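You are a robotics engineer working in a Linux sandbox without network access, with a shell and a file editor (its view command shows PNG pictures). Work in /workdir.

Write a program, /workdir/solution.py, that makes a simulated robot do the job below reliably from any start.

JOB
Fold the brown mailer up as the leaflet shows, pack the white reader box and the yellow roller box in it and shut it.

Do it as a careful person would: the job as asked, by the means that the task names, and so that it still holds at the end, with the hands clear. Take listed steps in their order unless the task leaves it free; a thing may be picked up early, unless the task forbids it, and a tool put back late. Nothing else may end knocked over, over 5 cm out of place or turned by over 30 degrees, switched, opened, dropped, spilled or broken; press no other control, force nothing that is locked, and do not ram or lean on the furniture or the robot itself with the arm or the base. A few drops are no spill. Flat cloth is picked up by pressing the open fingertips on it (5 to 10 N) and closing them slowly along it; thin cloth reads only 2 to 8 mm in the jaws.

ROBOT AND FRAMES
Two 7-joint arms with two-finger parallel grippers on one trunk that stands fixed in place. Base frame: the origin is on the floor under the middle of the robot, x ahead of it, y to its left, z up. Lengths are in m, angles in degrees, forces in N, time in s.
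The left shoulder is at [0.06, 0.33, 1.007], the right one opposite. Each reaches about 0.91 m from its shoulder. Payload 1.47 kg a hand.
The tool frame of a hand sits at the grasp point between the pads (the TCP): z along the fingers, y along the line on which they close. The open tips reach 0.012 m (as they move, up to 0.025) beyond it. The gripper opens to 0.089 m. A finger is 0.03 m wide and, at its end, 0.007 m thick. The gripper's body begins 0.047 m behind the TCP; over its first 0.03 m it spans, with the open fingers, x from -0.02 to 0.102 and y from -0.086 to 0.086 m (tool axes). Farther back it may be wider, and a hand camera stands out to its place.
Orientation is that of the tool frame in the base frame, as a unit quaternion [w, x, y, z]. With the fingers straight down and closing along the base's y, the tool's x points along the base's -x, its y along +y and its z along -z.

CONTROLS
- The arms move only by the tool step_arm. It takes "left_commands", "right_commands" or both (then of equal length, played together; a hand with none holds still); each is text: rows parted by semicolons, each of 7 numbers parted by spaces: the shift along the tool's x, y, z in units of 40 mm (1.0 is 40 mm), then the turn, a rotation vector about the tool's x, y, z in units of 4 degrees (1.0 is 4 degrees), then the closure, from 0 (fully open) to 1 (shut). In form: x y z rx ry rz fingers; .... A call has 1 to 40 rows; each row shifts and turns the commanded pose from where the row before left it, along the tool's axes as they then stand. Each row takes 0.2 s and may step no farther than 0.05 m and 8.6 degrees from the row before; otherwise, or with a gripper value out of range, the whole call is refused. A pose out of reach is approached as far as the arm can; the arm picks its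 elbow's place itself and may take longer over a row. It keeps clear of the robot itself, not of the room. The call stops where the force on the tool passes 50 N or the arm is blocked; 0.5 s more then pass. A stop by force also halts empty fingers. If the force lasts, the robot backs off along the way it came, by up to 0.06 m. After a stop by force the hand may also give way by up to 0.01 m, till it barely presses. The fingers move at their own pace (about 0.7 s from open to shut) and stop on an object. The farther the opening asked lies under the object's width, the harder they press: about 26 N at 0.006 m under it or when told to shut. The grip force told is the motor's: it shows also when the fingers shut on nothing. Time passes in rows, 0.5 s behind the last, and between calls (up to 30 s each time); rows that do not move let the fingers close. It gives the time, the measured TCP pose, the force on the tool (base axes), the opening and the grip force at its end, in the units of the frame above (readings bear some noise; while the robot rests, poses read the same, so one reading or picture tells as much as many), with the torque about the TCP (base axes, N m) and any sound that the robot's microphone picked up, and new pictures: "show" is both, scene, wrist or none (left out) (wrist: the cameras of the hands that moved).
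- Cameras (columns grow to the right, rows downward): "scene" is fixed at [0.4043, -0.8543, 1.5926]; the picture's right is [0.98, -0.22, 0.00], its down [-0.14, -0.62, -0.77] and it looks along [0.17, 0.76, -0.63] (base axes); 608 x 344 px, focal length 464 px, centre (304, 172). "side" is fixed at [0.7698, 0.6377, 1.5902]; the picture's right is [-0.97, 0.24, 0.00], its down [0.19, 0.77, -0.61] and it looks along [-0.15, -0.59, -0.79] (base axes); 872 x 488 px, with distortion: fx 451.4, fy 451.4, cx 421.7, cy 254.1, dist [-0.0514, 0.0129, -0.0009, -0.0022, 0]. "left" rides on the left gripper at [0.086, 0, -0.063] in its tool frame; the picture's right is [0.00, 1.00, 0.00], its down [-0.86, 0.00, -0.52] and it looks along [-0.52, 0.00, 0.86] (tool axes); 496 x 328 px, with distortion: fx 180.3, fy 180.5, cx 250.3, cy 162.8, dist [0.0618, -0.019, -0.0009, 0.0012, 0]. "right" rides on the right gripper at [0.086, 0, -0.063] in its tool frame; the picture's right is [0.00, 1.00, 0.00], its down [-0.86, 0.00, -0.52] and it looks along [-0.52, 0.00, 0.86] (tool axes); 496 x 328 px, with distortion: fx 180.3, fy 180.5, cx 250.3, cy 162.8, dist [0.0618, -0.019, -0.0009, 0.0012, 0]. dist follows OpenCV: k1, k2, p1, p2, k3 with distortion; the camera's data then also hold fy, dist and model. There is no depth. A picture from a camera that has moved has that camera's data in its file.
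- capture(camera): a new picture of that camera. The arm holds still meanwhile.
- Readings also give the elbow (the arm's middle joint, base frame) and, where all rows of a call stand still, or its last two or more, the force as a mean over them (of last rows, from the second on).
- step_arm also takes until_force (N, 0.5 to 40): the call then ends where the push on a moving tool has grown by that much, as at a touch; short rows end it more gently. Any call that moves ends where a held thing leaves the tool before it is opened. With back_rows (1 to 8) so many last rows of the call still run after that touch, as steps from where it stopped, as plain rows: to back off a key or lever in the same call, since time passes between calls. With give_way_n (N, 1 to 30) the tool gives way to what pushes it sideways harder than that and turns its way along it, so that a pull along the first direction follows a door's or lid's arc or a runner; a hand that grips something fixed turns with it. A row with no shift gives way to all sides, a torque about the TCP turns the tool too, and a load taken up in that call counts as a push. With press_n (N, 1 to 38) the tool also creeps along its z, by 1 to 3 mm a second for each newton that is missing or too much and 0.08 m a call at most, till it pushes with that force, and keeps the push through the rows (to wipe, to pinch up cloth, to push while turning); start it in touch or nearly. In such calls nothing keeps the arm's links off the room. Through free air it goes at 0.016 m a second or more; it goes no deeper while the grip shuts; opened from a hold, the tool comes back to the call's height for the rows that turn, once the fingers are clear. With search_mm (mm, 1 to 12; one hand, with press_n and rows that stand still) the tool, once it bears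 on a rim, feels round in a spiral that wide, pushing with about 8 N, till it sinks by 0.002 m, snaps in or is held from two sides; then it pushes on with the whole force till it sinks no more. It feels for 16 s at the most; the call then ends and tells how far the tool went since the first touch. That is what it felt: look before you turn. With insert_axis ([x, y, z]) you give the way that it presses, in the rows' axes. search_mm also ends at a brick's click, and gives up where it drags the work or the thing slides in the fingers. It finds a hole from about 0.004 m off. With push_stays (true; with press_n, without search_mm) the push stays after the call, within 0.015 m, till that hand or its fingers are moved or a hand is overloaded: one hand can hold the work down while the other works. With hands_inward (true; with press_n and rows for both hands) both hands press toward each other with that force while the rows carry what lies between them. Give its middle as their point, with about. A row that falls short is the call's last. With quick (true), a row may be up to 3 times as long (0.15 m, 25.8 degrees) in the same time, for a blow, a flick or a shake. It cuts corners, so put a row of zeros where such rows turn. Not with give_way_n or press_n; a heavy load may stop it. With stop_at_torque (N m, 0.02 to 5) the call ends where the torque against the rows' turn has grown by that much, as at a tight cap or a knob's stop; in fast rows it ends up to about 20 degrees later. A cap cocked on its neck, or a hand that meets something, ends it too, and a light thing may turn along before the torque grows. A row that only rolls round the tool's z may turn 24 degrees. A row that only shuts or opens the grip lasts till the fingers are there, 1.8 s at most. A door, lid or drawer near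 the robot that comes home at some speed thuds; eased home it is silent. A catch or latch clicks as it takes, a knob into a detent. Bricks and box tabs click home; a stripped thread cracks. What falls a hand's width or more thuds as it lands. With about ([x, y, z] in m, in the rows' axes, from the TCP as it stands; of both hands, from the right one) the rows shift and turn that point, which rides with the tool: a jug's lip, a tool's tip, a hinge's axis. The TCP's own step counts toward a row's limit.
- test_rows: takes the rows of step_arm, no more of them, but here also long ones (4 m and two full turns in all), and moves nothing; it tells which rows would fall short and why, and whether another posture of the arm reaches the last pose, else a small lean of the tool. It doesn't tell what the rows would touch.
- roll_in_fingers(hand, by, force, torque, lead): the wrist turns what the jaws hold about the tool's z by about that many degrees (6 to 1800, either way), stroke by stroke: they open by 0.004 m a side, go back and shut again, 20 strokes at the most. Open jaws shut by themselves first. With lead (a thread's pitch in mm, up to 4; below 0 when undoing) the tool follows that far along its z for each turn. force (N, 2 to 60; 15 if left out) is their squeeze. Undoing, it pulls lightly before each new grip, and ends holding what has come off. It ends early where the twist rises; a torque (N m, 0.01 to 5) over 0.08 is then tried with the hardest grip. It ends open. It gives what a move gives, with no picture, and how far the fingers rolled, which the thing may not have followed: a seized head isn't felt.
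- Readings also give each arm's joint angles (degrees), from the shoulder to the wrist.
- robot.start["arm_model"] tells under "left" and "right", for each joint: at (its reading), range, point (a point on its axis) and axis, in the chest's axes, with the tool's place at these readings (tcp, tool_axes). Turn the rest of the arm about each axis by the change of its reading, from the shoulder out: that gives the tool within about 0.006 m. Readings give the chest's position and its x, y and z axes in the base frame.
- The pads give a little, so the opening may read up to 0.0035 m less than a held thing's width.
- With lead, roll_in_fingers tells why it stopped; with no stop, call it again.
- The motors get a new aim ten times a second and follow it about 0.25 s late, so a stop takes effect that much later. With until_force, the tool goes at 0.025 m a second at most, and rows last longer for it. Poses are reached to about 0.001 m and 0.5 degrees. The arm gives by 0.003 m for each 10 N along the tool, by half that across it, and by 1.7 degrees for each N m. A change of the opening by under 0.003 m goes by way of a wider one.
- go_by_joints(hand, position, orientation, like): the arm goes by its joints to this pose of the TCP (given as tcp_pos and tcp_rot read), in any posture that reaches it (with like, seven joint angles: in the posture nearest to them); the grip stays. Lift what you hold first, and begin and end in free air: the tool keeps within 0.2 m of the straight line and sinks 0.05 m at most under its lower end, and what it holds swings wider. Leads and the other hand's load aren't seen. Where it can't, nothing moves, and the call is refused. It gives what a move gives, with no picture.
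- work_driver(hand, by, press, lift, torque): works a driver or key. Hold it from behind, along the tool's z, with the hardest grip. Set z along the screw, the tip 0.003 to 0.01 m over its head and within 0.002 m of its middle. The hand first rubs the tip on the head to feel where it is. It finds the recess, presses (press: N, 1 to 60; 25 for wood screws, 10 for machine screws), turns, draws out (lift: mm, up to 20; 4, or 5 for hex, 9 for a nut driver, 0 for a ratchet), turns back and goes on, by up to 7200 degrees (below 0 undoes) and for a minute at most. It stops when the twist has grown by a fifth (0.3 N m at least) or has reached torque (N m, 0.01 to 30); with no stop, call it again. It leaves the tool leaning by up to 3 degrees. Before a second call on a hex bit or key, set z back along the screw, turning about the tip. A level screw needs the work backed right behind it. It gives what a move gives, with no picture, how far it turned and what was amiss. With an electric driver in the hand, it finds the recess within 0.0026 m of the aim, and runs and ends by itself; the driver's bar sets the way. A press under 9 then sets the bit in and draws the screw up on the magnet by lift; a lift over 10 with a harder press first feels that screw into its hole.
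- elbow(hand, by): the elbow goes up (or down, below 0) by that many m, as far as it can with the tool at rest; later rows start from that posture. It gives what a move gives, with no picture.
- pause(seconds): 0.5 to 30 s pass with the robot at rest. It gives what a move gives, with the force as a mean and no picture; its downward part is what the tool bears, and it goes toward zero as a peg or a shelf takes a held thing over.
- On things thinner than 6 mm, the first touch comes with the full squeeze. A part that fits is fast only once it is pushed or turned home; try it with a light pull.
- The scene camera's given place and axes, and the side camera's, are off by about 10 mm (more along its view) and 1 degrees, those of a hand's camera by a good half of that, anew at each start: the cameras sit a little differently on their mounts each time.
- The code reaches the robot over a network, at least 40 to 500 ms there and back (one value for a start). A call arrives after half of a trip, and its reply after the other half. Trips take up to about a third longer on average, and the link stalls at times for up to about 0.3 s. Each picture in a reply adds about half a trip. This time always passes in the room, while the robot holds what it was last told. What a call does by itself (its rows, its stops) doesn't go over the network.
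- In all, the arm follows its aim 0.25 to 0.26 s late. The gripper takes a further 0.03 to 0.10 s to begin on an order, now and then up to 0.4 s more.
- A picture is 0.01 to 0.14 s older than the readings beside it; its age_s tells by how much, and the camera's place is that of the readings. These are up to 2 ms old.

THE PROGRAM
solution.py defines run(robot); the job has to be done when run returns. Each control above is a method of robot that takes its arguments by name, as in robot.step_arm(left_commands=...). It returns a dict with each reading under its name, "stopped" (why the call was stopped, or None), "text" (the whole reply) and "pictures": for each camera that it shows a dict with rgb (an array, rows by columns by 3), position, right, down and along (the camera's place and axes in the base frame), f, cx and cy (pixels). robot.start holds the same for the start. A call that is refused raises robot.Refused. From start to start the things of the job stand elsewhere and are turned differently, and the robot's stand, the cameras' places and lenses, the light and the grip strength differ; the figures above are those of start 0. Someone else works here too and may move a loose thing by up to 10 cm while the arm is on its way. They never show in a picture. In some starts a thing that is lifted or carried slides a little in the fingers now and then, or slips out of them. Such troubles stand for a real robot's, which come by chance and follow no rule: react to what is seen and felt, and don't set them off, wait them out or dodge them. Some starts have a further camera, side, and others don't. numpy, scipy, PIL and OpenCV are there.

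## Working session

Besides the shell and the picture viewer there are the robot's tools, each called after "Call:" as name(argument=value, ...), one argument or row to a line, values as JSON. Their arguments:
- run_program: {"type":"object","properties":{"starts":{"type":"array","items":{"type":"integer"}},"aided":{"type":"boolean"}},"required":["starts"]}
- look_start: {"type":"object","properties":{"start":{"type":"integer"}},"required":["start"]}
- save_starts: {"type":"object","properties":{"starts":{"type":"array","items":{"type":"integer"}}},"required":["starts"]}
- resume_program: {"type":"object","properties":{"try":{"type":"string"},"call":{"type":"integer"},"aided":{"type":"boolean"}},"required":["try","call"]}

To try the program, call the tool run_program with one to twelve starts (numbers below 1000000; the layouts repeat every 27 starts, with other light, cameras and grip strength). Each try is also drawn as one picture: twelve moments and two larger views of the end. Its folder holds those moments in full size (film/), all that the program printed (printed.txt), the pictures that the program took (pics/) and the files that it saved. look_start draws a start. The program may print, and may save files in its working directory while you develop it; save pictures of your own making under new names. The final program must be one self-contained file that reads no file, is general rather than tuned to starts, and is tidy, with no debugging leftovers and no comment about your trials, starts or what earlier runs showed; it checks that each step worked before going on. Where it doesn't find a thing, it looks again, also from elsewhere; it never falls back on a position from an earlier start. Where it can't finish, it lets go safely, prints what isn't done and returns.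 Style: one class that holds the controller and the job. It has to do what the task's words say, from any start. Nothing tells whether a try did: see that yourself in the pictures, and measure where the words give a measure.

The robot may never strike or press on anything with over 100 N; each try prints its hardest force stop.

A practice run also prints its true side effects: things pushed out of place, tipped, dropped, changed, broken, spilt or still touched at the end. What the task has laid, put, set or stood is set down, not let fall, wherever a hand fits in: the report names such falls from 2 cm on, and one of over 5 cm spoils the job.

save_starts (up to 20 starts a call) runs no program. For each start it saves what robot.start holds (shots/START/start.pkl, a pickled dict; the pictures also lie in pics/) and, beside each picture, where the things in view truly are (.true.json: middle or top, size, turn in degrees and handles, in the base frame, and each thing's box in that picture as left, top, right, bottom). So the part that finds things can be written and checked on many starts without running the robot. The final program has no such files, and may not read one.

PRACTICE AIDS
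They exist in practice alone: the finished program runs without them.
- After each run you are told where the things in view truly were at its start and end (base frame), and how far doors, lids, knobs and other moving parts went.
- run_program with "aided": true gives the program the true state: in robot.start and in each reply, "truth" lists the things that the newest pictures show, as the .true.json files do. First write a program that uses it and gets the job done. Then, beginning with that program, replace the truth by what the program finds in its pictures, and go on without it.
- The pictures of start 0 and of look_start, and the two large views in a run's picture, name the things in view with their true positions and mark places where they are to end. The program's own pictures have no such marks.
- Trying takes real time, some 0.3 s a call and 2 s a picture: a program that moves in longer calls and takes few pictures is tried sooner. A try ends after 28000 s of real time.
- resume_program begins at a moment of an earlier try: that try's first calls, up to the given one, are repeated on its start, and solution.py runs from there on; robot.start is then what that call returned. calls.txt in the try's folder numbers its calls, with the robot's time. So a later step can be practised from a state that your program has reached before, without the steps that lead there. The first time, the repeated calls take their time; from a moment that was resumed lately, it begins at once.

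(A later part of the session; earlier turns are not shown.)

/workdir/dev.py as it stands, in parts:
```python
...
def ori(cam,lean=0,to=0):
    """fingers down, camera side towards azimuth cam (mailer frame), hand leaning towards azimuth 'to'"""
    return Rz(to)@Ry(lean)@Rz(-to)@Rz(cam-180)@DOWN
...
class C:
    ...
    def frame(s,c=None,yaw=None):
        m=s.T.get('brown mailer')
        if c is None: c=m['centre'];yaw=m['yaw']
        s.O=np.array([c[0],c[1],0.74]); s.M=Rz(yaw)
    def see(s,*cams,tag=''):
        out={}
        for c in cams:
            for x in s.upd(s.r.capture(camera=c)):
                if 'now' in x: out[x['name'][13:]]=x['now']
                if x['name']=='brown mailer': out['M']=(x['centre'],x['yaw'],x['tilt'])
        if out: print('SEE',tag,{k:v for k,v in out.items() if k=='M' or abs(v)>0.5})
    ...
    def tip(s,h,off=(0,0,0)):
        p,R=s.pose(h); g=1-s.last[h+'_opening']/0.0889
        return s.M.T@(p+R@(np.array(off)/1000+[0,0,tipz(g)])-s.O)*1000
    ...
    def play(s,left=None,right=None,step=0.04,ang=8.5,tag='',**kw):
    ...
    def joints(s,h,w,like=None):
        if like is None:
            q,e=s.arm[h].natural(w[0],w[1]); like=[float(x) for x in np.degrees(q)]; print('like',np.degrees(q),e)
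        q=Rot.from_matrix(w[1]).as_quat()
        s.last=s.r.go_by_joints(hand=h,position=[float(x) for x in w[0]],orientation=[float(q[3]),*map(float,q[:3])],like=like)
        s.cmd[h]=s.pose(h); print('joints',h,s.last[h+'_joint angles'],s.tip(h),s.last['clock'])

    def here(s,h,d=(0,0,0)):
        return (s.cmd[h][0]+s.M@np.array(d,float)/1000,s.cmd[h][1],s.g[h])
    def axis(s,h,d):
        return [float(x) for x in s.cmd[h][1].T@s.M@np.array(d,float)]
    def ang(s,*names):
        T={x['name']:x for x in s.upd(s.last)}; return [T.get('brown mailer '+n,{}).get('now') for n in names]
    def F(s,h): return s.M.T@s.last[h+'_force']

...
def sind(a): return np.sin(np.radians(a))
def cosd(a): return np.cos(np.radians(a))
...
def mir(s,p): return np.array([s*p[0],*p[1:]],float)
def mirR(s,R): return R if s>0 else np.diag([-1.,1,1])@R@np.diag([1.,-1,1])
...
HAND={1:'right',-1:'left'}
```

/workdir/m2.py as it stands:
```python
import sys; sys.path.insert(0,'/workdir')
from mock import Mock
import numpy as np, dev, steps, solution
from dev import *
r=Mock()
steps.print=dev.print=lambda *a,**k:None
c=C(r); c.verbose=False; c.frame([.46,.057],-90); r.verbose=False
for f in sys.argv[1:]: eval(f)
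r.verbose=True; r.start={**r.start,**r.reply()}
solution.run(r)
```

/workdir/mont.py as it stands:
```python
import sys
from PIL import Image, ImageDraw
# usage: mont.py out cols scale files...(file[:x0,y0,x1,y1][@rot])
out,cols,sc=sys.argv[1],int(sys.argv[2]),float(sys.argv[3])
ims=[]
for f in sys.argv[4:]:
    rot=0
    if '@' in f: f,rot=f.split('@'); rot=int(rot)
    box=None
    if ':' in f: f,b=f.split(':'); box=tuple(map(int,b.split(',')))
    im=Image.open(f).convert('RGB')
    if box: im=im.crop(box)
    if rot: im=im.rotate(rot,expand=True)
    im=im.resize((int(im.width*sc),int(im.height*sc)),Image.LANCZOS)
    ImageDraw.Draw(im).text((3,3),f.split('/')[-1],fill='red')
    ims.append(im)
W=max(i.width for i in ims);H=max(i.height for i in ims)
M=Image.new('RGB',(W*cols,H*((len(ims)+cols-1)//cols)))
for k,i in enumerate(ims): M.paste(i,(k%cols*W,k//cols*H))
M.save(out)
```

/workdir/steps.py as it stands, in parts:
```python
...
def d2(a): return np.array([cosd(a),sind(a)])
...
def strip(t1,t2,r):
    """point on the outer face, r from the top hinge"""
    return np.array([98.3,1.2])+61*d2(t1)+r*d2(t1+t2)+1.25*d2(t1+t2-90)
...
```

```bash
cd /workdir
cat >> steps.py <<'EOF'
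def turn(c,w,p,axis,a):
    """waypoint w turned about the axis through p (mailer frame, mm)"""
    Q=c.M@Rot.from_rotvec(np.radians(a)*np.array(axis,float)).as_matrix()@c.M.T; P=c.O+c.M@np.array(p,float)/1000
    return (P+Q@(w[0]-P),Q@w[1],w[2])
def pinch_ears(c,s):
    h=HAND[s]; R=mirR(s,ori(-90,12,-90)); nm=[h+' front ear',h+' back ear','front wall','back wall','lid']
    W=lambda u,z,g:c.W(mir(s,[u,2,z]),R,g)
    def log(t): print(t,'tip',c.tip(h),'op %.1f'%(c.last[h+'_opening']*1000),'F',c.F(h),c.ang(*nm))
    c.play(**{h:[c.here(h,[0,0,30]),c.here(h,[0,-10,100]),c.here(h,[s*70,-40,120])]}); c.joints(h,c.W(mir(s,[125,-60,125]),R,1)); c.play(**{h:[W(99,110,1)]}); c.see(h)
    c.play(**{h:[W(99,90,.6),W(99,25,.6),W(98,25,.8),W(96,25,.9),W(95,25,1),W(95,25,1)]}); log('pinched')
    for k in range(2):
        c.play(**{h:[c.here(h)]*8},press_n=32,insert_axis=c.axis(h,[0,0,-1]),push_stays=True); log('down')
    c.play(**{h:[c.here(h,[0,0,0])]*2}); log('rest')
def side(c,s,V=-30,T=10):
    h=HAND[s]; o=HAND[-s]; nm=[h+x for x in(' outer wall',' wall top',' inner wall',' front ear',' back ear')]+['front wall','back wall']
    def A(q,w=0,d=4.6,lean=0,hh=0): return c.W(mir(s,[q[0],V,q[1]]),mirR(s,ori(-90,lean,0)),1-w/88.9,(0,s*(w/2+d),-hh))
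    def log(t): print(t,'tip',c.tip(h),'op %.1f'%(c.last[h+'_opening']*1000),'F',c.F(h),c.F(o),c.ang(*nm))
    w0=c.here(o); tilt=lambda a:turn(c,w0,[-s*98.3,0,0],[0,-s,0],a)
    def edge(a,t): return np.array([-98.3,1.2])+196.6*d2(a)+128*d2(a+t)
    c.joints(h,A((245,110),lean=35)); c.see(h,'side')
    c.play(**{o:[tilt(a) for a in np.linspace(1,T,10)]}); log('tilted'); c.see('side','scene')
    E=lambda p,lean=35:A(p,0,11.5,lean,22)
    c.play(**{h:[E(edge(T,0)+[20,10]),E(edge(T,0)+[12,-3]),E(edge(T,0)+[0,0])]}); log('under')
    ks=np.linspace(.1,1,10)
    c.play(**{h:[E(edge(T*(1-k),40*k)) for k in ks],o:[tilt(T*(1-k)) for k in ks]}); log('flat')
    c.play(**{o:[c.here(o)]*4},press_n=20,insert_axis=c.axis(o,[0,0,-1]),push_stays=True); log('pressed')
    c.play(**{h:[E(edge(0,t),np.interp(t,[40,90],[35,5])) for t in range(45,91,5)]}); log('up'); c.see(h,'side')
    c.play(**{h:[A(strip(90,t,47),0,11.5,0,7.5) for t in range(5,46,5)]}); log(45); c.see(h,'side')
    c.play(**{h:[A(strip(90,45+4.5*i,46),6.2*i,6) for i in range(1,11)]}); log(90); c.see(h,'side')
    def P3(t,r):
        f=90+t; q=np.array([91.4,62.2])+r*d2(f)+1.25*d2(f-90); return A(q,100-q[0],0)
    c.play(**{h:[P3(t,r) for t,r in((100,43),(110,42),(120,40))]}); log(120)
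    c.play(**{h:[P3(t,r) for t,r in((130,38),(140,36),(150,33))]}); log(150); c.see(h,'side')
    c.play(**{h:[P3(t,r) for t,r in((160,32),(170,32),(180,32))]}); log(180); c.see(h,'side')
    R=mirR(s,ori(-90))
    c.play(**{h:[c.W(mir(s,[95,V,30]),R,.95)]*3}); log('pinch'); c.see(h,'side','scene')
    c.play(**{h:[c.W(mir(s,[95,V,30]),R,.7)]*3}); log('open')
EOF
cat > solution.py <<'EOF'
import sys; sys.path.insert(0,'/workdir')
from steps import *
def run(robot):
    c=C(robot); c.verbose=False; c.frame([.462,.0555],-89.9)
    pinch_ears(c,1); side(c,-1)
EOF
python3 m2.py "c.joints('right',c.W([55,-20,5],ori(0,12,0),1))" "c.joints('left',c.W([-170,10,95],ori(180,25,180),1))" | tail -16
```

```text
  7 pinch_ears:200   t   20 hands  99 arms  219 bodyz  126   85 minx  308  323  [  37   17    0  132  -19   23 -126]
  8 pinch_ears:200   t   22 hands  99 arms  219 bodyz  126   85 minx  308  323  [  37   17    0  132  -19   23 -126]
  9 pinch_ears:201   t   24 hands  99 arms  219 bodyz  126   85 minx  308  323  [  37   17    0  132  -19   23 -126]
 10 side:208         t   28 hands  99 arms  274 bodyz  134   85 minx  263  323  [-16  -2   0 141  40  59 138]
 11 side:209         t   31 hands  99 arms  281 bodyz  134   77 minx  263  304  [  34   15    1  138    4   11 -148]
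 12 side:211         t   32 hands  99 arms  310 bodyz   60   77 minx  270  304  [ -9   8   0 143  50  48 130]
 13 side:213         t   35 hands  99 arms  245 bodyz   66   79 minx  268  308  [ -6   3   0 144  49  49 136] [  37   17    0  132  -18   23 -127]
 14 side:214         t   37 hands  99 arms  245 bodyz   86   85 minx  268  323  [  37   17    0  132  -19   23 -127]
 15 side:215         t   40 hands  99 arms  119 bodyz  110   85 minx  268  323 IKERR 63 [-15  -6  37 140  12  44 175]
 16 side:216         t   43 hands  69 arms   82 bodyz  158   85 minx  260  323 IKERR 88 [-69 -69  82 131  69  82 160]
 17 side:217         t   46 hands  55 arms   78 bodyz   94   85 minx  260  323  [ -81 -116   69  132   97  122  155]
 18 side:220         t   47 hands  47 arms   70 bodyz   88   85 minx  264  323  [ -78 -116   72  132   99  120  157]
 19 side:221         t   48 hands  60 arms   74 bodyz   86   85 minx  263  323  [ -78 -116   74  133  100  119  156]
 20 side:222         t   50 hands  75 arms   81 bodyz   85   85 minx  263  323  [ -78 -116   75  134  100  118  155]
 21 side:224         t   52 hands  82 arms   83 bodyz   85   85 minx  263  323  [ -78 -116   75  134  100  118  155]
 22 side:225         t   53 hands  74 arms   83 bodyz   85   85 minx  263  323  [ -78 -116   75  134  100  118  155]
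```

```bash
cd /workdir && python3 - <<'EOF'
s=open('steps.py').read()
s=s.replace("c.joints(h,A((245,110),lean=35)); c.see(h,'side')","""def E(p,lean=35,az=180):
        q=p+d2(-lean)*(15*abs(cosd(az))+11.5*abs(sind(az)))
        return c.W(mir(s,[q[0],V,q[1]]),mirR(s,ori(az,lean,0)),1,(0,0,-22))
    c.joints(h,E(np.array([245,120]))); c.see(h,'side')""")
s=s.replace("    E=lambda p,lean=35:A(p,0,11.5,lean,22)\n","")
s=s.replace("np.interp(t,[40,90],[35,5])) for t in range(45,91,5)","np.interp(t,[40,80],[35,0]),np.interp(t,[60,90],[180,270])) for t in np.arange(42.5,91,2.5)")
open('steps.py','w').write(s)
EOF
python3 m2.py "c.joints('right',c.W([55,-20,5],ori(0,12,0),1))" "c.joints('left',c.W([-170,10,95],ori(180,25,180),1))" | tail -13
```

```text
 10 side:211         t   28 hands  99 arms  261 bodyz  133   85 minx  264  323  [ -15   -1    0  141   41   57 -133]
 11 side:212         t   31 hands  99 arms  268 bodyz  133   77 minx  264  304  [  34   15    1  138    4   11 -148]
 12 side:213         t   32 hands  99 arms  275 bodyz   71   77 minx  270  304  [ -10    8    0  143   50   48 -140]
 13 side:215         t   35 hands  99 arms  212 bodyz   77   79 minx  268  308  [  -6    3    0  144   49   49 -135] [  37   17    0  132  -18   23 -127]
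 14 side:216         t   37 hands  99 arms  212 bodyz   97   85 minx  268  323  [  37   17    0  132  -19   23 -127]
 15 side:217         t   42 hands  99 arms  114 bodyz  110   85 minx  267  323  [  24   -4    0  138    0   46 -156]
 16 side:218         t   45 hands  69 arms   82 bodyz  158   85 minx  322  323  [  28    1    0  137    0   43 -152]
 17 side:219         t   48 hands  55 arms   78 bodyz  129   85 minx  323  323  [  27    3    0  139    0   37 -153]
 18 side:222         t   49 hands  47 arms   82 bodyz  112   85 minx  324  323  [  28    7    0  139    0   35 -152]
 19 side:223         t   50 hands  60 arms   90 bodyz  104   85 minx  323  323  [  27    7    0  140    0   33 -153]
 20 side:224         t   52 hands  75 arms   98 bodyz  100   85 minx  322  323  [  26    7    0  141    0   32 -154]
 21 side:226         t   54 hands  82 arms  101 bodyz  100   85 minx  322  323  [  26    7    0  141    0   32 -154]
 22 side:227         t   55 hands  74 arms  101 bodyz  100   85 minx  322  323  [  26    7    0  141    0   32 -154]
```

Call:
resume_program(
  try="023_start25",
  call=75,
  aided=true,
)

```text
start 25: the program ran to its end; ended at 201 s after 39 calls; force stops 0; side effects: spares is still touched; spares right front ear is still touched; spares right back ear is still touched; spares right side is still touched; spares left inner is still touched; picture: runs/028_start25/film.png
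truly, at the start (base frame, m): brown mailer middle [0.459, 0.057, 0.741], turned -91.0 degrees; white reader box middle [0.629, -0.264, 0.749], turned 149.0 degrees; brown mailer inside top [0.463, 0.057, 0.743], turned -91.0 degrees; yellow roller box middle [0.692, 0.27, 0.749], turned 108.0 degrees; brown mailer left inner wall middle [0.461, 0.253, 0.741], turned to 0.0 degrees (shut 90.0, open 0.0); brown mailer left wall top middle [0.461, 0.22, 0.741], turned to 0.0 degrees (shut 90.0, open 0.0); brown mailer left outer wall middle [0.461, 0.186, 0.741], turned to -0.0 degrees (shut 90.0, open 0.0); brown mailer left front ear middle [0.375, 0.178, 0.741], turned to -0.0 degrees (shut 90.0, open 0.0); red keypad box middle [0.508, 0.344, 0.749], turned -99.0 degrees; brown mailer left back ear middle [0.546, 0.176, 0.741], turned to 0.0 degrees (shut 90.0, open 0.0); spare printer module middle [0.607, 0.294, 0.756], turned -68.0 degrees; brown mailer front wall middle [0.373, 0.058, 0.741], turned to 0.0 degrees (shut 90.0, open 0.0); brown mailer right inner wall middle [0.458, -0.139, 0.741], turned to 0.0 degrees (shut 90.0, open 0.0); brown mailer right wall top middle [0.458, -0.106, 0.741], turned to 0.0 degrees (shut 90.0, open 0.0); brown mailer left lid wing middle [0.633, 0.165, 0.741], turned to 0.0 degrees (shut 90.0, open 0.0); brown mailer back wall middle [0.547, 0.056, 0.741], turned to -0.0 degrees (shut 90.0, open 0.0)
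truly, at the end (base frame, m): brown mailer middle [0.466, 0.059, 0.741], turned -89.0 degrees; white reader box middle [0.629, -0.264, 0.749], turned 149.0 degrees; brown mailer inside top [0.47, 0.059, 0.743], turned -89.0 degrees; yellow roller box middle [0.692, 0.27, 0.749], turned 108.0 degrees; brown mailer left front ear middle [0.429, 0.153, 0.774], turned to 89.3 degrees (shut 90.0, open 0.0); brown mailer right front ear middle [0.431, -0.037, 0.774], turned to 90.2 degrees (shut 90.0, open 0.0); brown mailer left wall top middle [0.465, 0.155, 0.805], turned to 55.8 degrees (shut 90.0, open 0.0); brown mailer left inner wall middle [0.465, 0.141, 0.778], turned to 103.9 degrees (shut 90.0, open 0.0); brown mailer right back ear middle [0.499, -0.036, 0.771], turned to 90.2 degrees (shut 90.0, open 0.0); brown mailer left outer wall middle [0.465, 0.157, 0.772], turned to 89.0 degrees (shut 90.0, open 0.0); brown mailer right outer wall middle [0.467, -0.07, 0.742], turned to 0.2 degrees (shut 90.0, open 0.0); brown mailer right wall top middle [0.468, -0.104, 0.742], turned to -0.0 degrees (shut 90.0, open 0.0); brown mailer front wall middle [0.405, 0.058, 0.771], turned to 80.8 degrees (shut 90.0, open 0.0); brown mailer right inner wall middle [0.468, -0.137, 0.742], turned to -0.0 degrees (shut 90.0, open 0.0); brown mailer right lid wing middle [0.521, -0.05, 0.858], turned to 0.2 degrees (shut 90.0, open 0.0); brown mailer left lid wing middle [0.519, 0.169, 0.858], turned to 0.5 degrees (shut 90.0, open 0.0)
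truly, parts that move: brown mailer left inner wall turns from 90 (shut) to 0 (open) degrees: 0 at the start, 0 to 120.6 on the way, 103.9 at the end; brown mailer left wall top turns from 90 (shut) to 0 (open) degrees: 0 at the start, -0.1 to 75.3 on the way, 55.8 at the end; brown mailer left outer wall turns from 90 (shut) to 0 (open) degrees: -0 at the start, -0 to 90.4 on the way, 89 at the end; brown mailer left front ear turns from 90 (shut) to 0 (open) degrees: -0 at the start, -0 to 96.3 on the way, 89.3 at the end; brown mailer left back ear turns from 90 (shut) to 0 (open) degrees: 0 at the start, 0 to 90.1 on the way, 89.4 at the end; brown mailer front wall turns from 90 (shut) to 0 (open) degrees: 0 at the start, 0 to 80.8 on the way, 80.8 at the end; brown mailer right inner wall turns from 90 (shut) to 0 (open) degrees: 0 at the start, 0 to 0 on the way, -0 at the end; brown mailer right wall top turns from 90 (shut) to 0 (open) degrees: 0 at the start, 0 to 0 on the way, -0 at the end
, None, 79.3, 88.3]
pressed tip [-196.1  -30.    56.9] op 0.0 F [ 0.1 -0.1 -0.6] [ 0.7 -6.  19.8] [27.1, 13.2, 12.2, 78.1, None, 79.2, 88.3]
up tip [-108.8  -30.3  106.9] op 0.0 F [-0.2 -0.6 -0.3] [ 0.3 -4.7 19.7] [89.1, 5.2, 4.5, 89.3, None, 79.2, None]
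SEE  {'M': ([0.466, 0.059, 0.742], -90.0, 0), 'right front ear': 90.3, 'right back ear': 90.3, 'right outer wall': 0.7, 'left inner wall': 4.5, 'left wall top': 5.2, 'left front ear': 89.3, 'left outer wall': 89.0, 'front wall': 79.2}
45 tip [-78.1 -30.3  88.3] op 0.0 F [-2.8 -0.5  2.1] [ 0.3 -5.6 19.5] [90.4, 38.6, 13.0, 90.9, 90.1, None, None]
SEE  {'M': ([0.466, 0.059, 0.742], -90.0, 0), 'right front ear': 90.2, 'right back ear': 90.3, 'left inner wall': 13.0, 'right outer wall': 0.8, 'left wall top': 38.6, 'left front ear': 91.2, 'left outer wall': 90.4, 'left back ear': 90.1}
90 tip [-89.3 -29.8  63.9] op 61.8 F [1.  0.9 3.2] [-0.8 -5.1 19.1] [87.0, 74.8, 21.0, 90.4, 89.2, 79.2, None]
SEE  {'M': ([0.466, 0.059, 0.741], -90.0, 0), 'right front ear': 90.2, 'right back ear': 90.2, 'left wall top': 75.3, 'left inner wall': 21.0, 'left front ear': 90.6, 'left outer wall': 86.9, 'left back ear': 89.2, 'front wall': 79.2}
   (left the tool: again)
120 tip [-80.  -29.3  46.3] op 45.0 F [-5.5 -0.6  6.1] [ 0.1 -4.5 20.9] [90.4, 69.5, 47.9, 96.3, 90.1, 79.2, None]
150 tip [-88.6 -28.5  37.7] op 28.3 F [-5.5 -2.1  8. ] [ 1.8 -6.5 20.9] [90.4, 64.3, 80.2, 93.9, 90.0, 79.3, None]
SEE  {'M': ([0.466, 0.059, 0.741], -90.0, 0), 'left front ear': 93.9, 'right front ear': 90.2, 'left wall top': 63.9, 'right back ear': 90.2, 'left inner wall': 80.8, 'left outer wall': 90.4, 'left back ear': 90.0, 'front wall': 79.3}
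180 tip [-94.8 -28.4  35.5] op 16.0 F [-3.8 -0.8 10.4] [ 1.1 -4.3 18.5] [90.0, 60.1, 106.3, 91.0, 89.6, 79.5, None]
SEE  {'M': ([0.466, 0.059, 0.741], -90.0, 0), 'left front ear': 89.7, 'right front ear': 90.2, 'left wall top': 58.6, 'right back ear': 90.2, 'left inner wall': 109.8, 'left outer wall': 89.6, 'left back ear': 89.5, 'front wall': 79.7}
pinch tip [-97.5 -28.4  34.5] op 10.0 F [-8.4 -0.7 10.6] [ 2.1 -5.8 20.9] [90.4, 58.2, 120.5, 90.1, 90.0, 80.4, None]
SEE  {'M': ([0.466, 0.059, 0.741], -89.0, 0), 'left front ear': 90.0, 'right front ear': 90.2, 'left wall top': 58.5, 'right back ear': 90.2, 'left inner wall': 120.6, 'left outer wall': 90.4, 'left back ear': 90.0, 'front wall': 80.7}
open tip [-94.9 -29.9  30.2] op 26.2 F [0.9 1.4 0.6] [ 1.5 -3.9 20.1] [89.0, 55.8, 103.9, 89.3, 89.4, 80.8, None]
```

```bash
cd /workdir && head -14 runs/028_start25/printed.txt; ls runs/028_start25/pics | tr '\n' ' '; P=runs/028_start25/pics; python3 mont.py v/a.png 2 1.7 $(ls $P/*side.png | sed -n 2p):200,100,700,420 $(ls $P/*side.png | sed -n 5p):200,100,700,420 $(ls $P/*side.png | tail -1):200,100,700,420 $(ls $P/*left.png | tail -1)
```

```text
like [  40.3   -7.5    0.   142.   -12.9   37.  -130.1] 6.852599263887005e-08
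joints right [42.8, -7.6, -2.6, 142.1, -13.5, 37.0, -129.6] [125.5 -59.5 125.1] 147.6
SEE  {'M': ([0.462, 0.056, 0.741], -90.0, 0), 'right front ear': 78.1, 'right back ear': 81.7, 'left back ear': 78.8, 'left front ear': 78.3, 'lid': 6.6}
pinched tip [94.9  1.4 25.2] op 3.0 F [ 0.5  0.5 -0.7] [86.2, 86.6, 69.0, 66.3, None]
down tip [91.9  0.9  5.9] op 2.7 F [  5.1 -12.5  30.8] [90.1, 90.1, 79.2, 88.3, None]
down tip [91.8  1.1  5.8] op 2.7 F [  6.  -12.   32.5] [90.1, 90.2, 79.2, 88.4, None]
rest tip [91.8  1.2  5.8] op 2.7 F [  5.5 -12.   30.6] [90.1, 90.2, 79.2, 88.4, None]
like [ -14.7   -0.6   -0.   141.2   41.3   57.2 -133.1] 4.1904197212059366e-08
joints left [9.8, -0.8, -24.6, 141.4, 41.1, 57.1, -133.0] [-244.8  -31.    93.6] 162.8
SEE  {'M': ([0.465, 0.059, 0.742], -90.0, 0), 'right front ear': 90.2, 'right back ear': 90.2, 'front wall': 79.3, 'back wall': 88.4, 'lid': 6.2}
tilted tip [-244.9  -30.2   93.8] op 0.0 F [-0.9 -0.6 -0.2] [ 3.8 -8.6 29.4] [None, -0.1, 0.1, None, None, 79.3, 88.4]
SEE  {'M': ([0.465, 0.057, 0.758], -90.0, 10), 'right front ear': 90.0, 'right back ear': 90.2, 'right outer wall': 9.8, 'front wall': 79.3, 'back wall': 88.4, 'lid': 6.2}
under tip [-221.4  -29.3   31.1] op 0.0 F [-0.8  0.3 -0.3] [ 2.1 -9.  29.2] [2.3, 0.9, 0.8, None, None, 79.3, 88.4]
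flat tip [-196.2  -30.5   57. ] op 0.0 F [-0.3  0.6 -1.4] [  6.  -10.2  30.9] [25.2, 14.6, 13.0, 78.1, None, 79.3, 88.3]
104_right.json 104_right.png 112_left.json 112_left.png 113_side.json 113_side.png 115_side.json 115_side.png 116_scene.json 116_scene.png 122_left.json 122_left.png 123_side.json 123_side.png 125_left.json 125_left.png 126_side.json 126_side.png 128_left.json 128_left.png 129_side.json 129_side.png 134_left.json 134_left.png 135_side.json 135_side.png 137_left.json 137_left.png 138_side.json 138_side.png 140_left.json 140_left.png 141_side.json 141_side.png 142_scene.json 142_scene.png 
```

View /workdir/v/a.png

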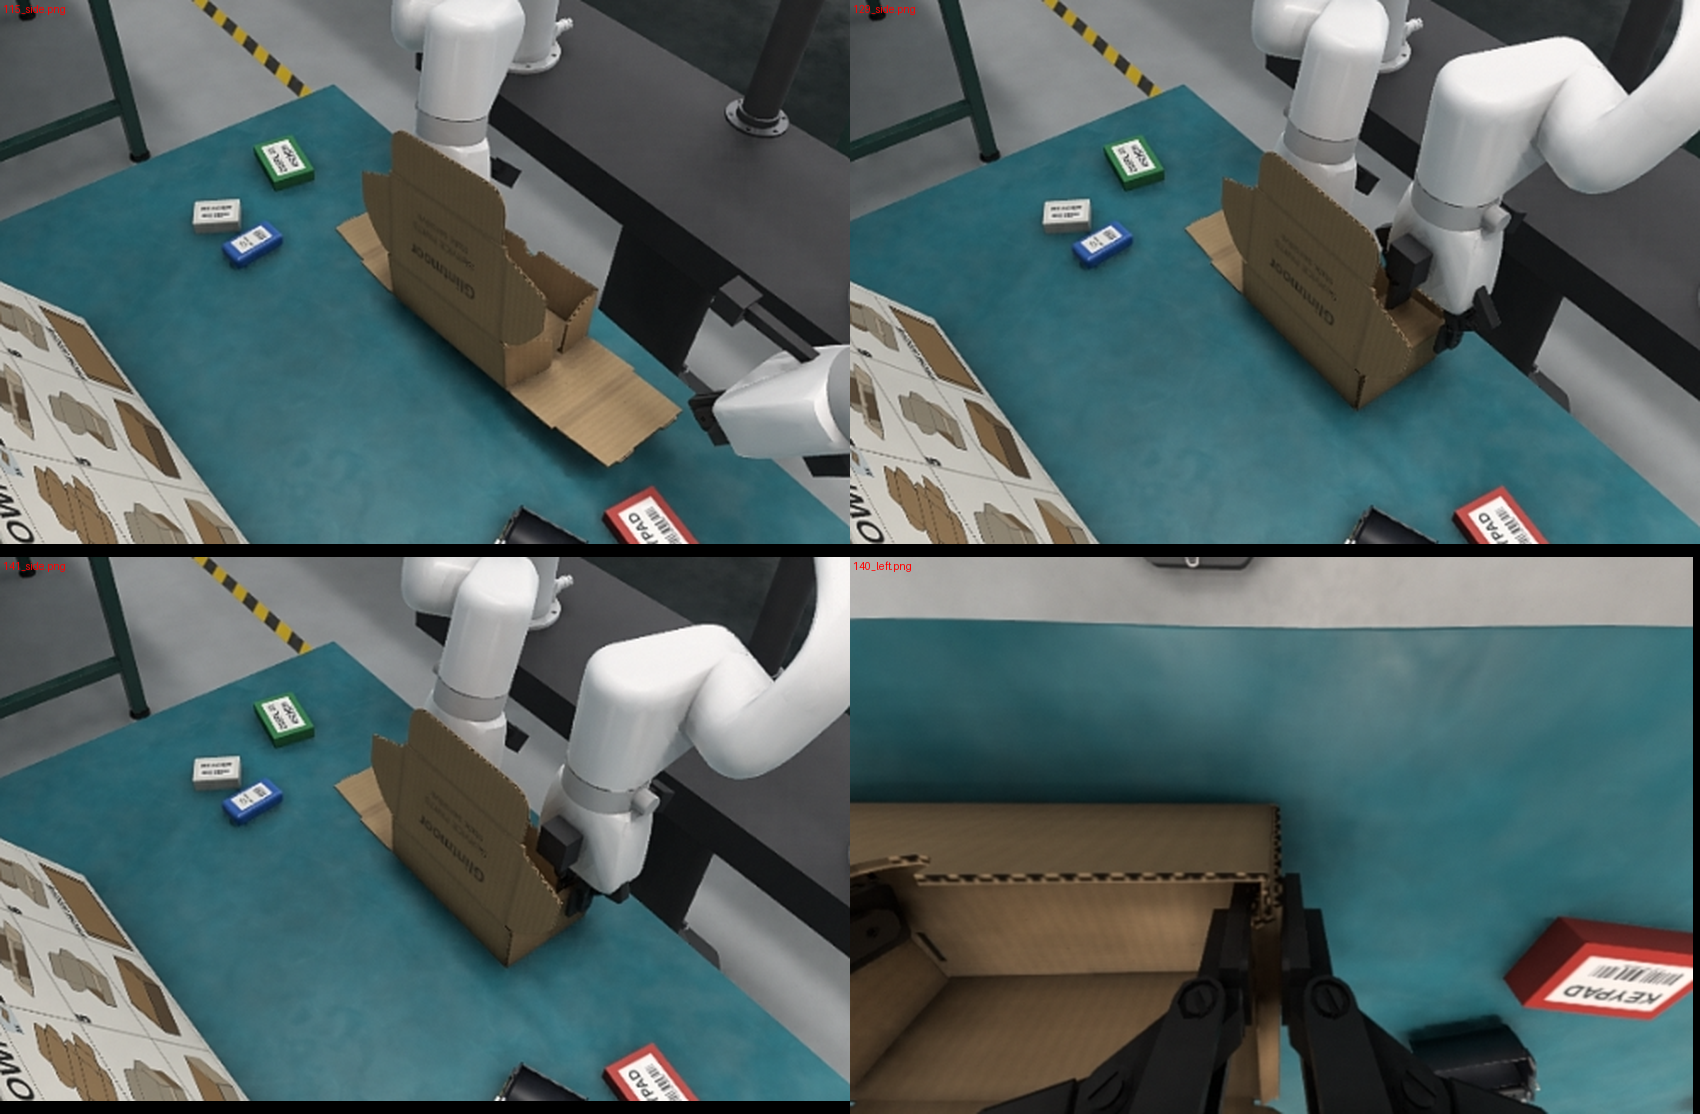

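```bash
cd /workdir && tail -2 runs/028_start25/calls.txt
cat > solution.py <<'EOF'
import sys; sys.path.insert(0,'/workdir')
from steps import *
def run(robot):
    c=C(robot); c.verbose=False; c.frame([.4657,.059],-89.3); s=-1; h='left'; V=-30
    nm=[h+x for x in(' outer wall',' wall top',' inner wall',' front ear',' back ear')]+['front wall','back wall']
    def log(t): print(t,'tip',c.tip(h),'op %.1f'%(c.last[h+'_opening']*1000),'F',c.F(h),c.F('right'),c.ang(*nm), [l for l in c.last['text'].split('\n') if 'ound' in l])
    R=mirR(s,ori(-90)); W=lambda p,g:c.W(mir(s,p),R,g); c.g['left']=.7
    for v in(-72,-66,-62):
        c.play(left=[W([90,V,30],.5),W([90,V,85],.5),W([60,-90,85],1),W([60,-90,40],1),W([60,-80,40],1),W([60,v,40],1)]); log(v)
        c.play(left=[W([60,-90,40],1),W([60,-90,85],1),W([82,V,85],.35),W([80,V,30],.5),W([86,V,30],.68),W([91,V,30],.8),W([95,V,30],.9),W([95,V,30],.9)]); log('pinch')
        c.play(left=[W([95,V,30],.95)]*2); log('hard')
        c.play(left=[W([90,V,30],.6)]*2); log('open'); c.see('side')
    print(c.last['text'][:1500])
EOF
```

```text
113 198.9 s capture
114 201.1 s step_arm
```

Call:
resume_program(
  try="028_start25",
  call=114,
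  aided=true,
)

```text
start 25: the program ran to its end; ended at 207 s after 3 calls; force stops 1, the hardest at 50 N; side effects: spares is still touched; spares right front ear is still touched; spares right back ear is still touched; spares right side is still touched; spares left inner is still touched; picture: runs/029_start25/film.png
truly, at the start (base frame, m): brown mailer middle [0.459, 0.057, 0.741], turned -91.0 degrees; white reader box middle [0.629, -0.264, 0.749], turned 149.0 degrees; brown mailer inside top [0.463, 0.057, 0.743], turned -91.0 degrees; yellow roller box middle [0.692, 0.27, 0.749], turned 108.0 degrees; brown mailer left inner wall middle [0.461, 0.253, 0.741], turned to 0.0 degrees (shut 90.0, open 0.0); brown mailer left wall top middle [0.461, 0.22, 0.741], turned to 0.0 degrees (shut 90.0, open 0.0); brown mailer left outer wall middle [0.461, 0.186, 0.741], turned to -0.0 degrees (shut 90.0, open 0.0); brown mailer left front ear middle [0.375, 0.178, 0.741], turned to -0.0 degrees (shut 90.0, open 0.0); red keypad box middle [0.508, 0.344, 0.749], turned -99.0 degrees; brown mailer left back ear middle [0.546, 0.176, 0.741], turned to 0.0 degrees (shut 90.0, open 0.0); spare printer module middle [0.607, 0.294, 0.756], turned -68.0 degrees; brown mailer front wall middle [0.373, 0.058, 0.741], turned to 0.0 degrees (shut 90.0, open 0.0); brown mailer right inner wall middle [0.458, -0.139, 0.741], turned to 0.0 degrees (shut 90.0, open 0.0); brown mailer right wall top middle [0.458, -0.106, 0.741], turned to 0.0 degrees (shut 90.0, open 0.0); brown mailer left lid wing middle [0.633, 0.165, 0.741], turned to 0.0 degrees (shut 90.0, open 0.0); brown mailer back wall middle [0.547, 0.056, 0.741], turned to -0.0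 degrees (shut 90.0, open 0.0)
truly, at the end (base frame, m): brown mailer middle [0.47, 0.057, 0.741], turned -91.0 degrees; white reader box middle [0.629, -0.264, 0.749], turned 149.0 degrees; brown mailer inside top [0.474, 0.057, 0.743], turned -91.0 degrees; yellow roller box middle [0.692, 0.27, 0.749], turned 108.0 degrees; brown mailer right front ear middle [0.431, -0.037, 0.774], turned to 90.3 degrees (shut 90.0, open 0.0); brown mailer right back ear middle [0.501, -0.038, 0.772], turned to 90.7 degrees (shut 90.0, open 0.0); brown mailer right outer wall middle [0.467, -0.072, 0.742], turned to 0.1 degrees (shut 90.0, open 0.0); brown mailer left inner wall middle [0.472, 0.168, 0.801], turned to 74.7 degrees (shut 90.0, open 0.0); brown mailer left front ear middle [0.435, 0.158, 0.774], turned to 79.6 degrees (shut 90.0, open 0.0); brown mailer right wall top middle [0.467, -0.105, 0.742], turned to -0.0 degrees (shut 90.0, open 0.0); brown mailer left wall top middle [0.473, 0.197, 0.79], turned to 42.6 degrees (shut 90.0, open 0.0); brown mailer left outer wall middle [0.472, 0.176, 0.764], turned to 47.4 degrees (shut 90.0, open 0.0); brown mailer left back ear middle [0.505, 0.154, 0.772], turned to 84.4 degrees (shut 90.0, open 0.0); brown mailer left lid wing middle [0.527, 0.166, 0.858], turned to 0.5 degrees (shut 90.0, open 0.0); brown mailer front wall middle [0.409, 0.059, 0.771], turned to 80.6 degrees (shut 90.0, open 0.0); brown mailer right inner wall middle [0.466, -0.139, 0.742], turned to -0.0 degrees (shut 90.0, open 0.0)
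truly, parts that move: brown mailer left inner wall turns from 90 (shut) to 0 (open) degrees: 0 at the start, 0 to 120.6 on the way, 74.7 at the end; brown mailer left wall top turns from 90 (shut) to 0 (open) degrees: 0 at the start, -0.1 to 75.3 on the way, 42.6 at the end; brown mailer left outer wall turns from 90 (shut) to 0 (open) degrees: -0 at the start, -0 to 90.4 on the way, 47.4 at the end; brown mailer left front ear turns from 90 (shut) to 0 (open) degrees: -0 at the start, -0 to 96.3 on the way, 79.6 at the end; brown mailer left back ear turns from 90 (shut) to 0 (open) degrees: 0 at the start, 0 to 90.1 on the way, 84.4 at the end; brown mailer front wall turns from 90 (shut) to 0 (open) degrees: 0 at the start, 0 to 80.9 on the way, 80.6 at the end; brown mailer right inner wall turns from 90 (shut) to 0 (open) degrees: 0 at the start, 0 to 0 on the way, -0 at the end; brown mailer right wall top turns from 90 (shut) to 0 (open) degrees: 0 at the start, 0 to 0 on the way, -0 at the end
-72 tip [-61.6 -75.1  38.3] op 0.0 F [-2.6 -5.8  1. ] [ 0.3 -2.8 18.8] [50.8, 39.0, 67.7, 79.3, None, 80.9, 88.2] []
STOP stopped in row 8 (left hand): the force on the tool passed its limit at 50 N (the readings are from after the stop); the commanded pose is now the measured one
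SEE  {'M': ([0.47, 0.057, 0.741], -91.0, 0), 'right front ear': 90.3, 'right back ear': 90.8, 'left inner wall': 74.6, 'left front ear': 78.0, 'left wall top': 42.5, 'left outer wall': 46.5, 'left back ear': 84.2, 'front wall': 80.6}
```

```bash
cd /workdir; ls; wc -l *.py
```

```text
__pycache__
dev.py
handview.py
kin.py
layouts.py
m.py
m2.py
mock.py
mont.py
ov.py
pics
runs
shots
solution.py
start0
steps.py
util.py
v
  145 dev.py
   19 handview.py
   37 kin.py
   28 layouts.py
    7 m.py
   10 m2.py
   69 mock.py
   20 mont.py
   11 ov.py
   13 solution.py
  227 steps.py
   17 util.py
  603 total
```

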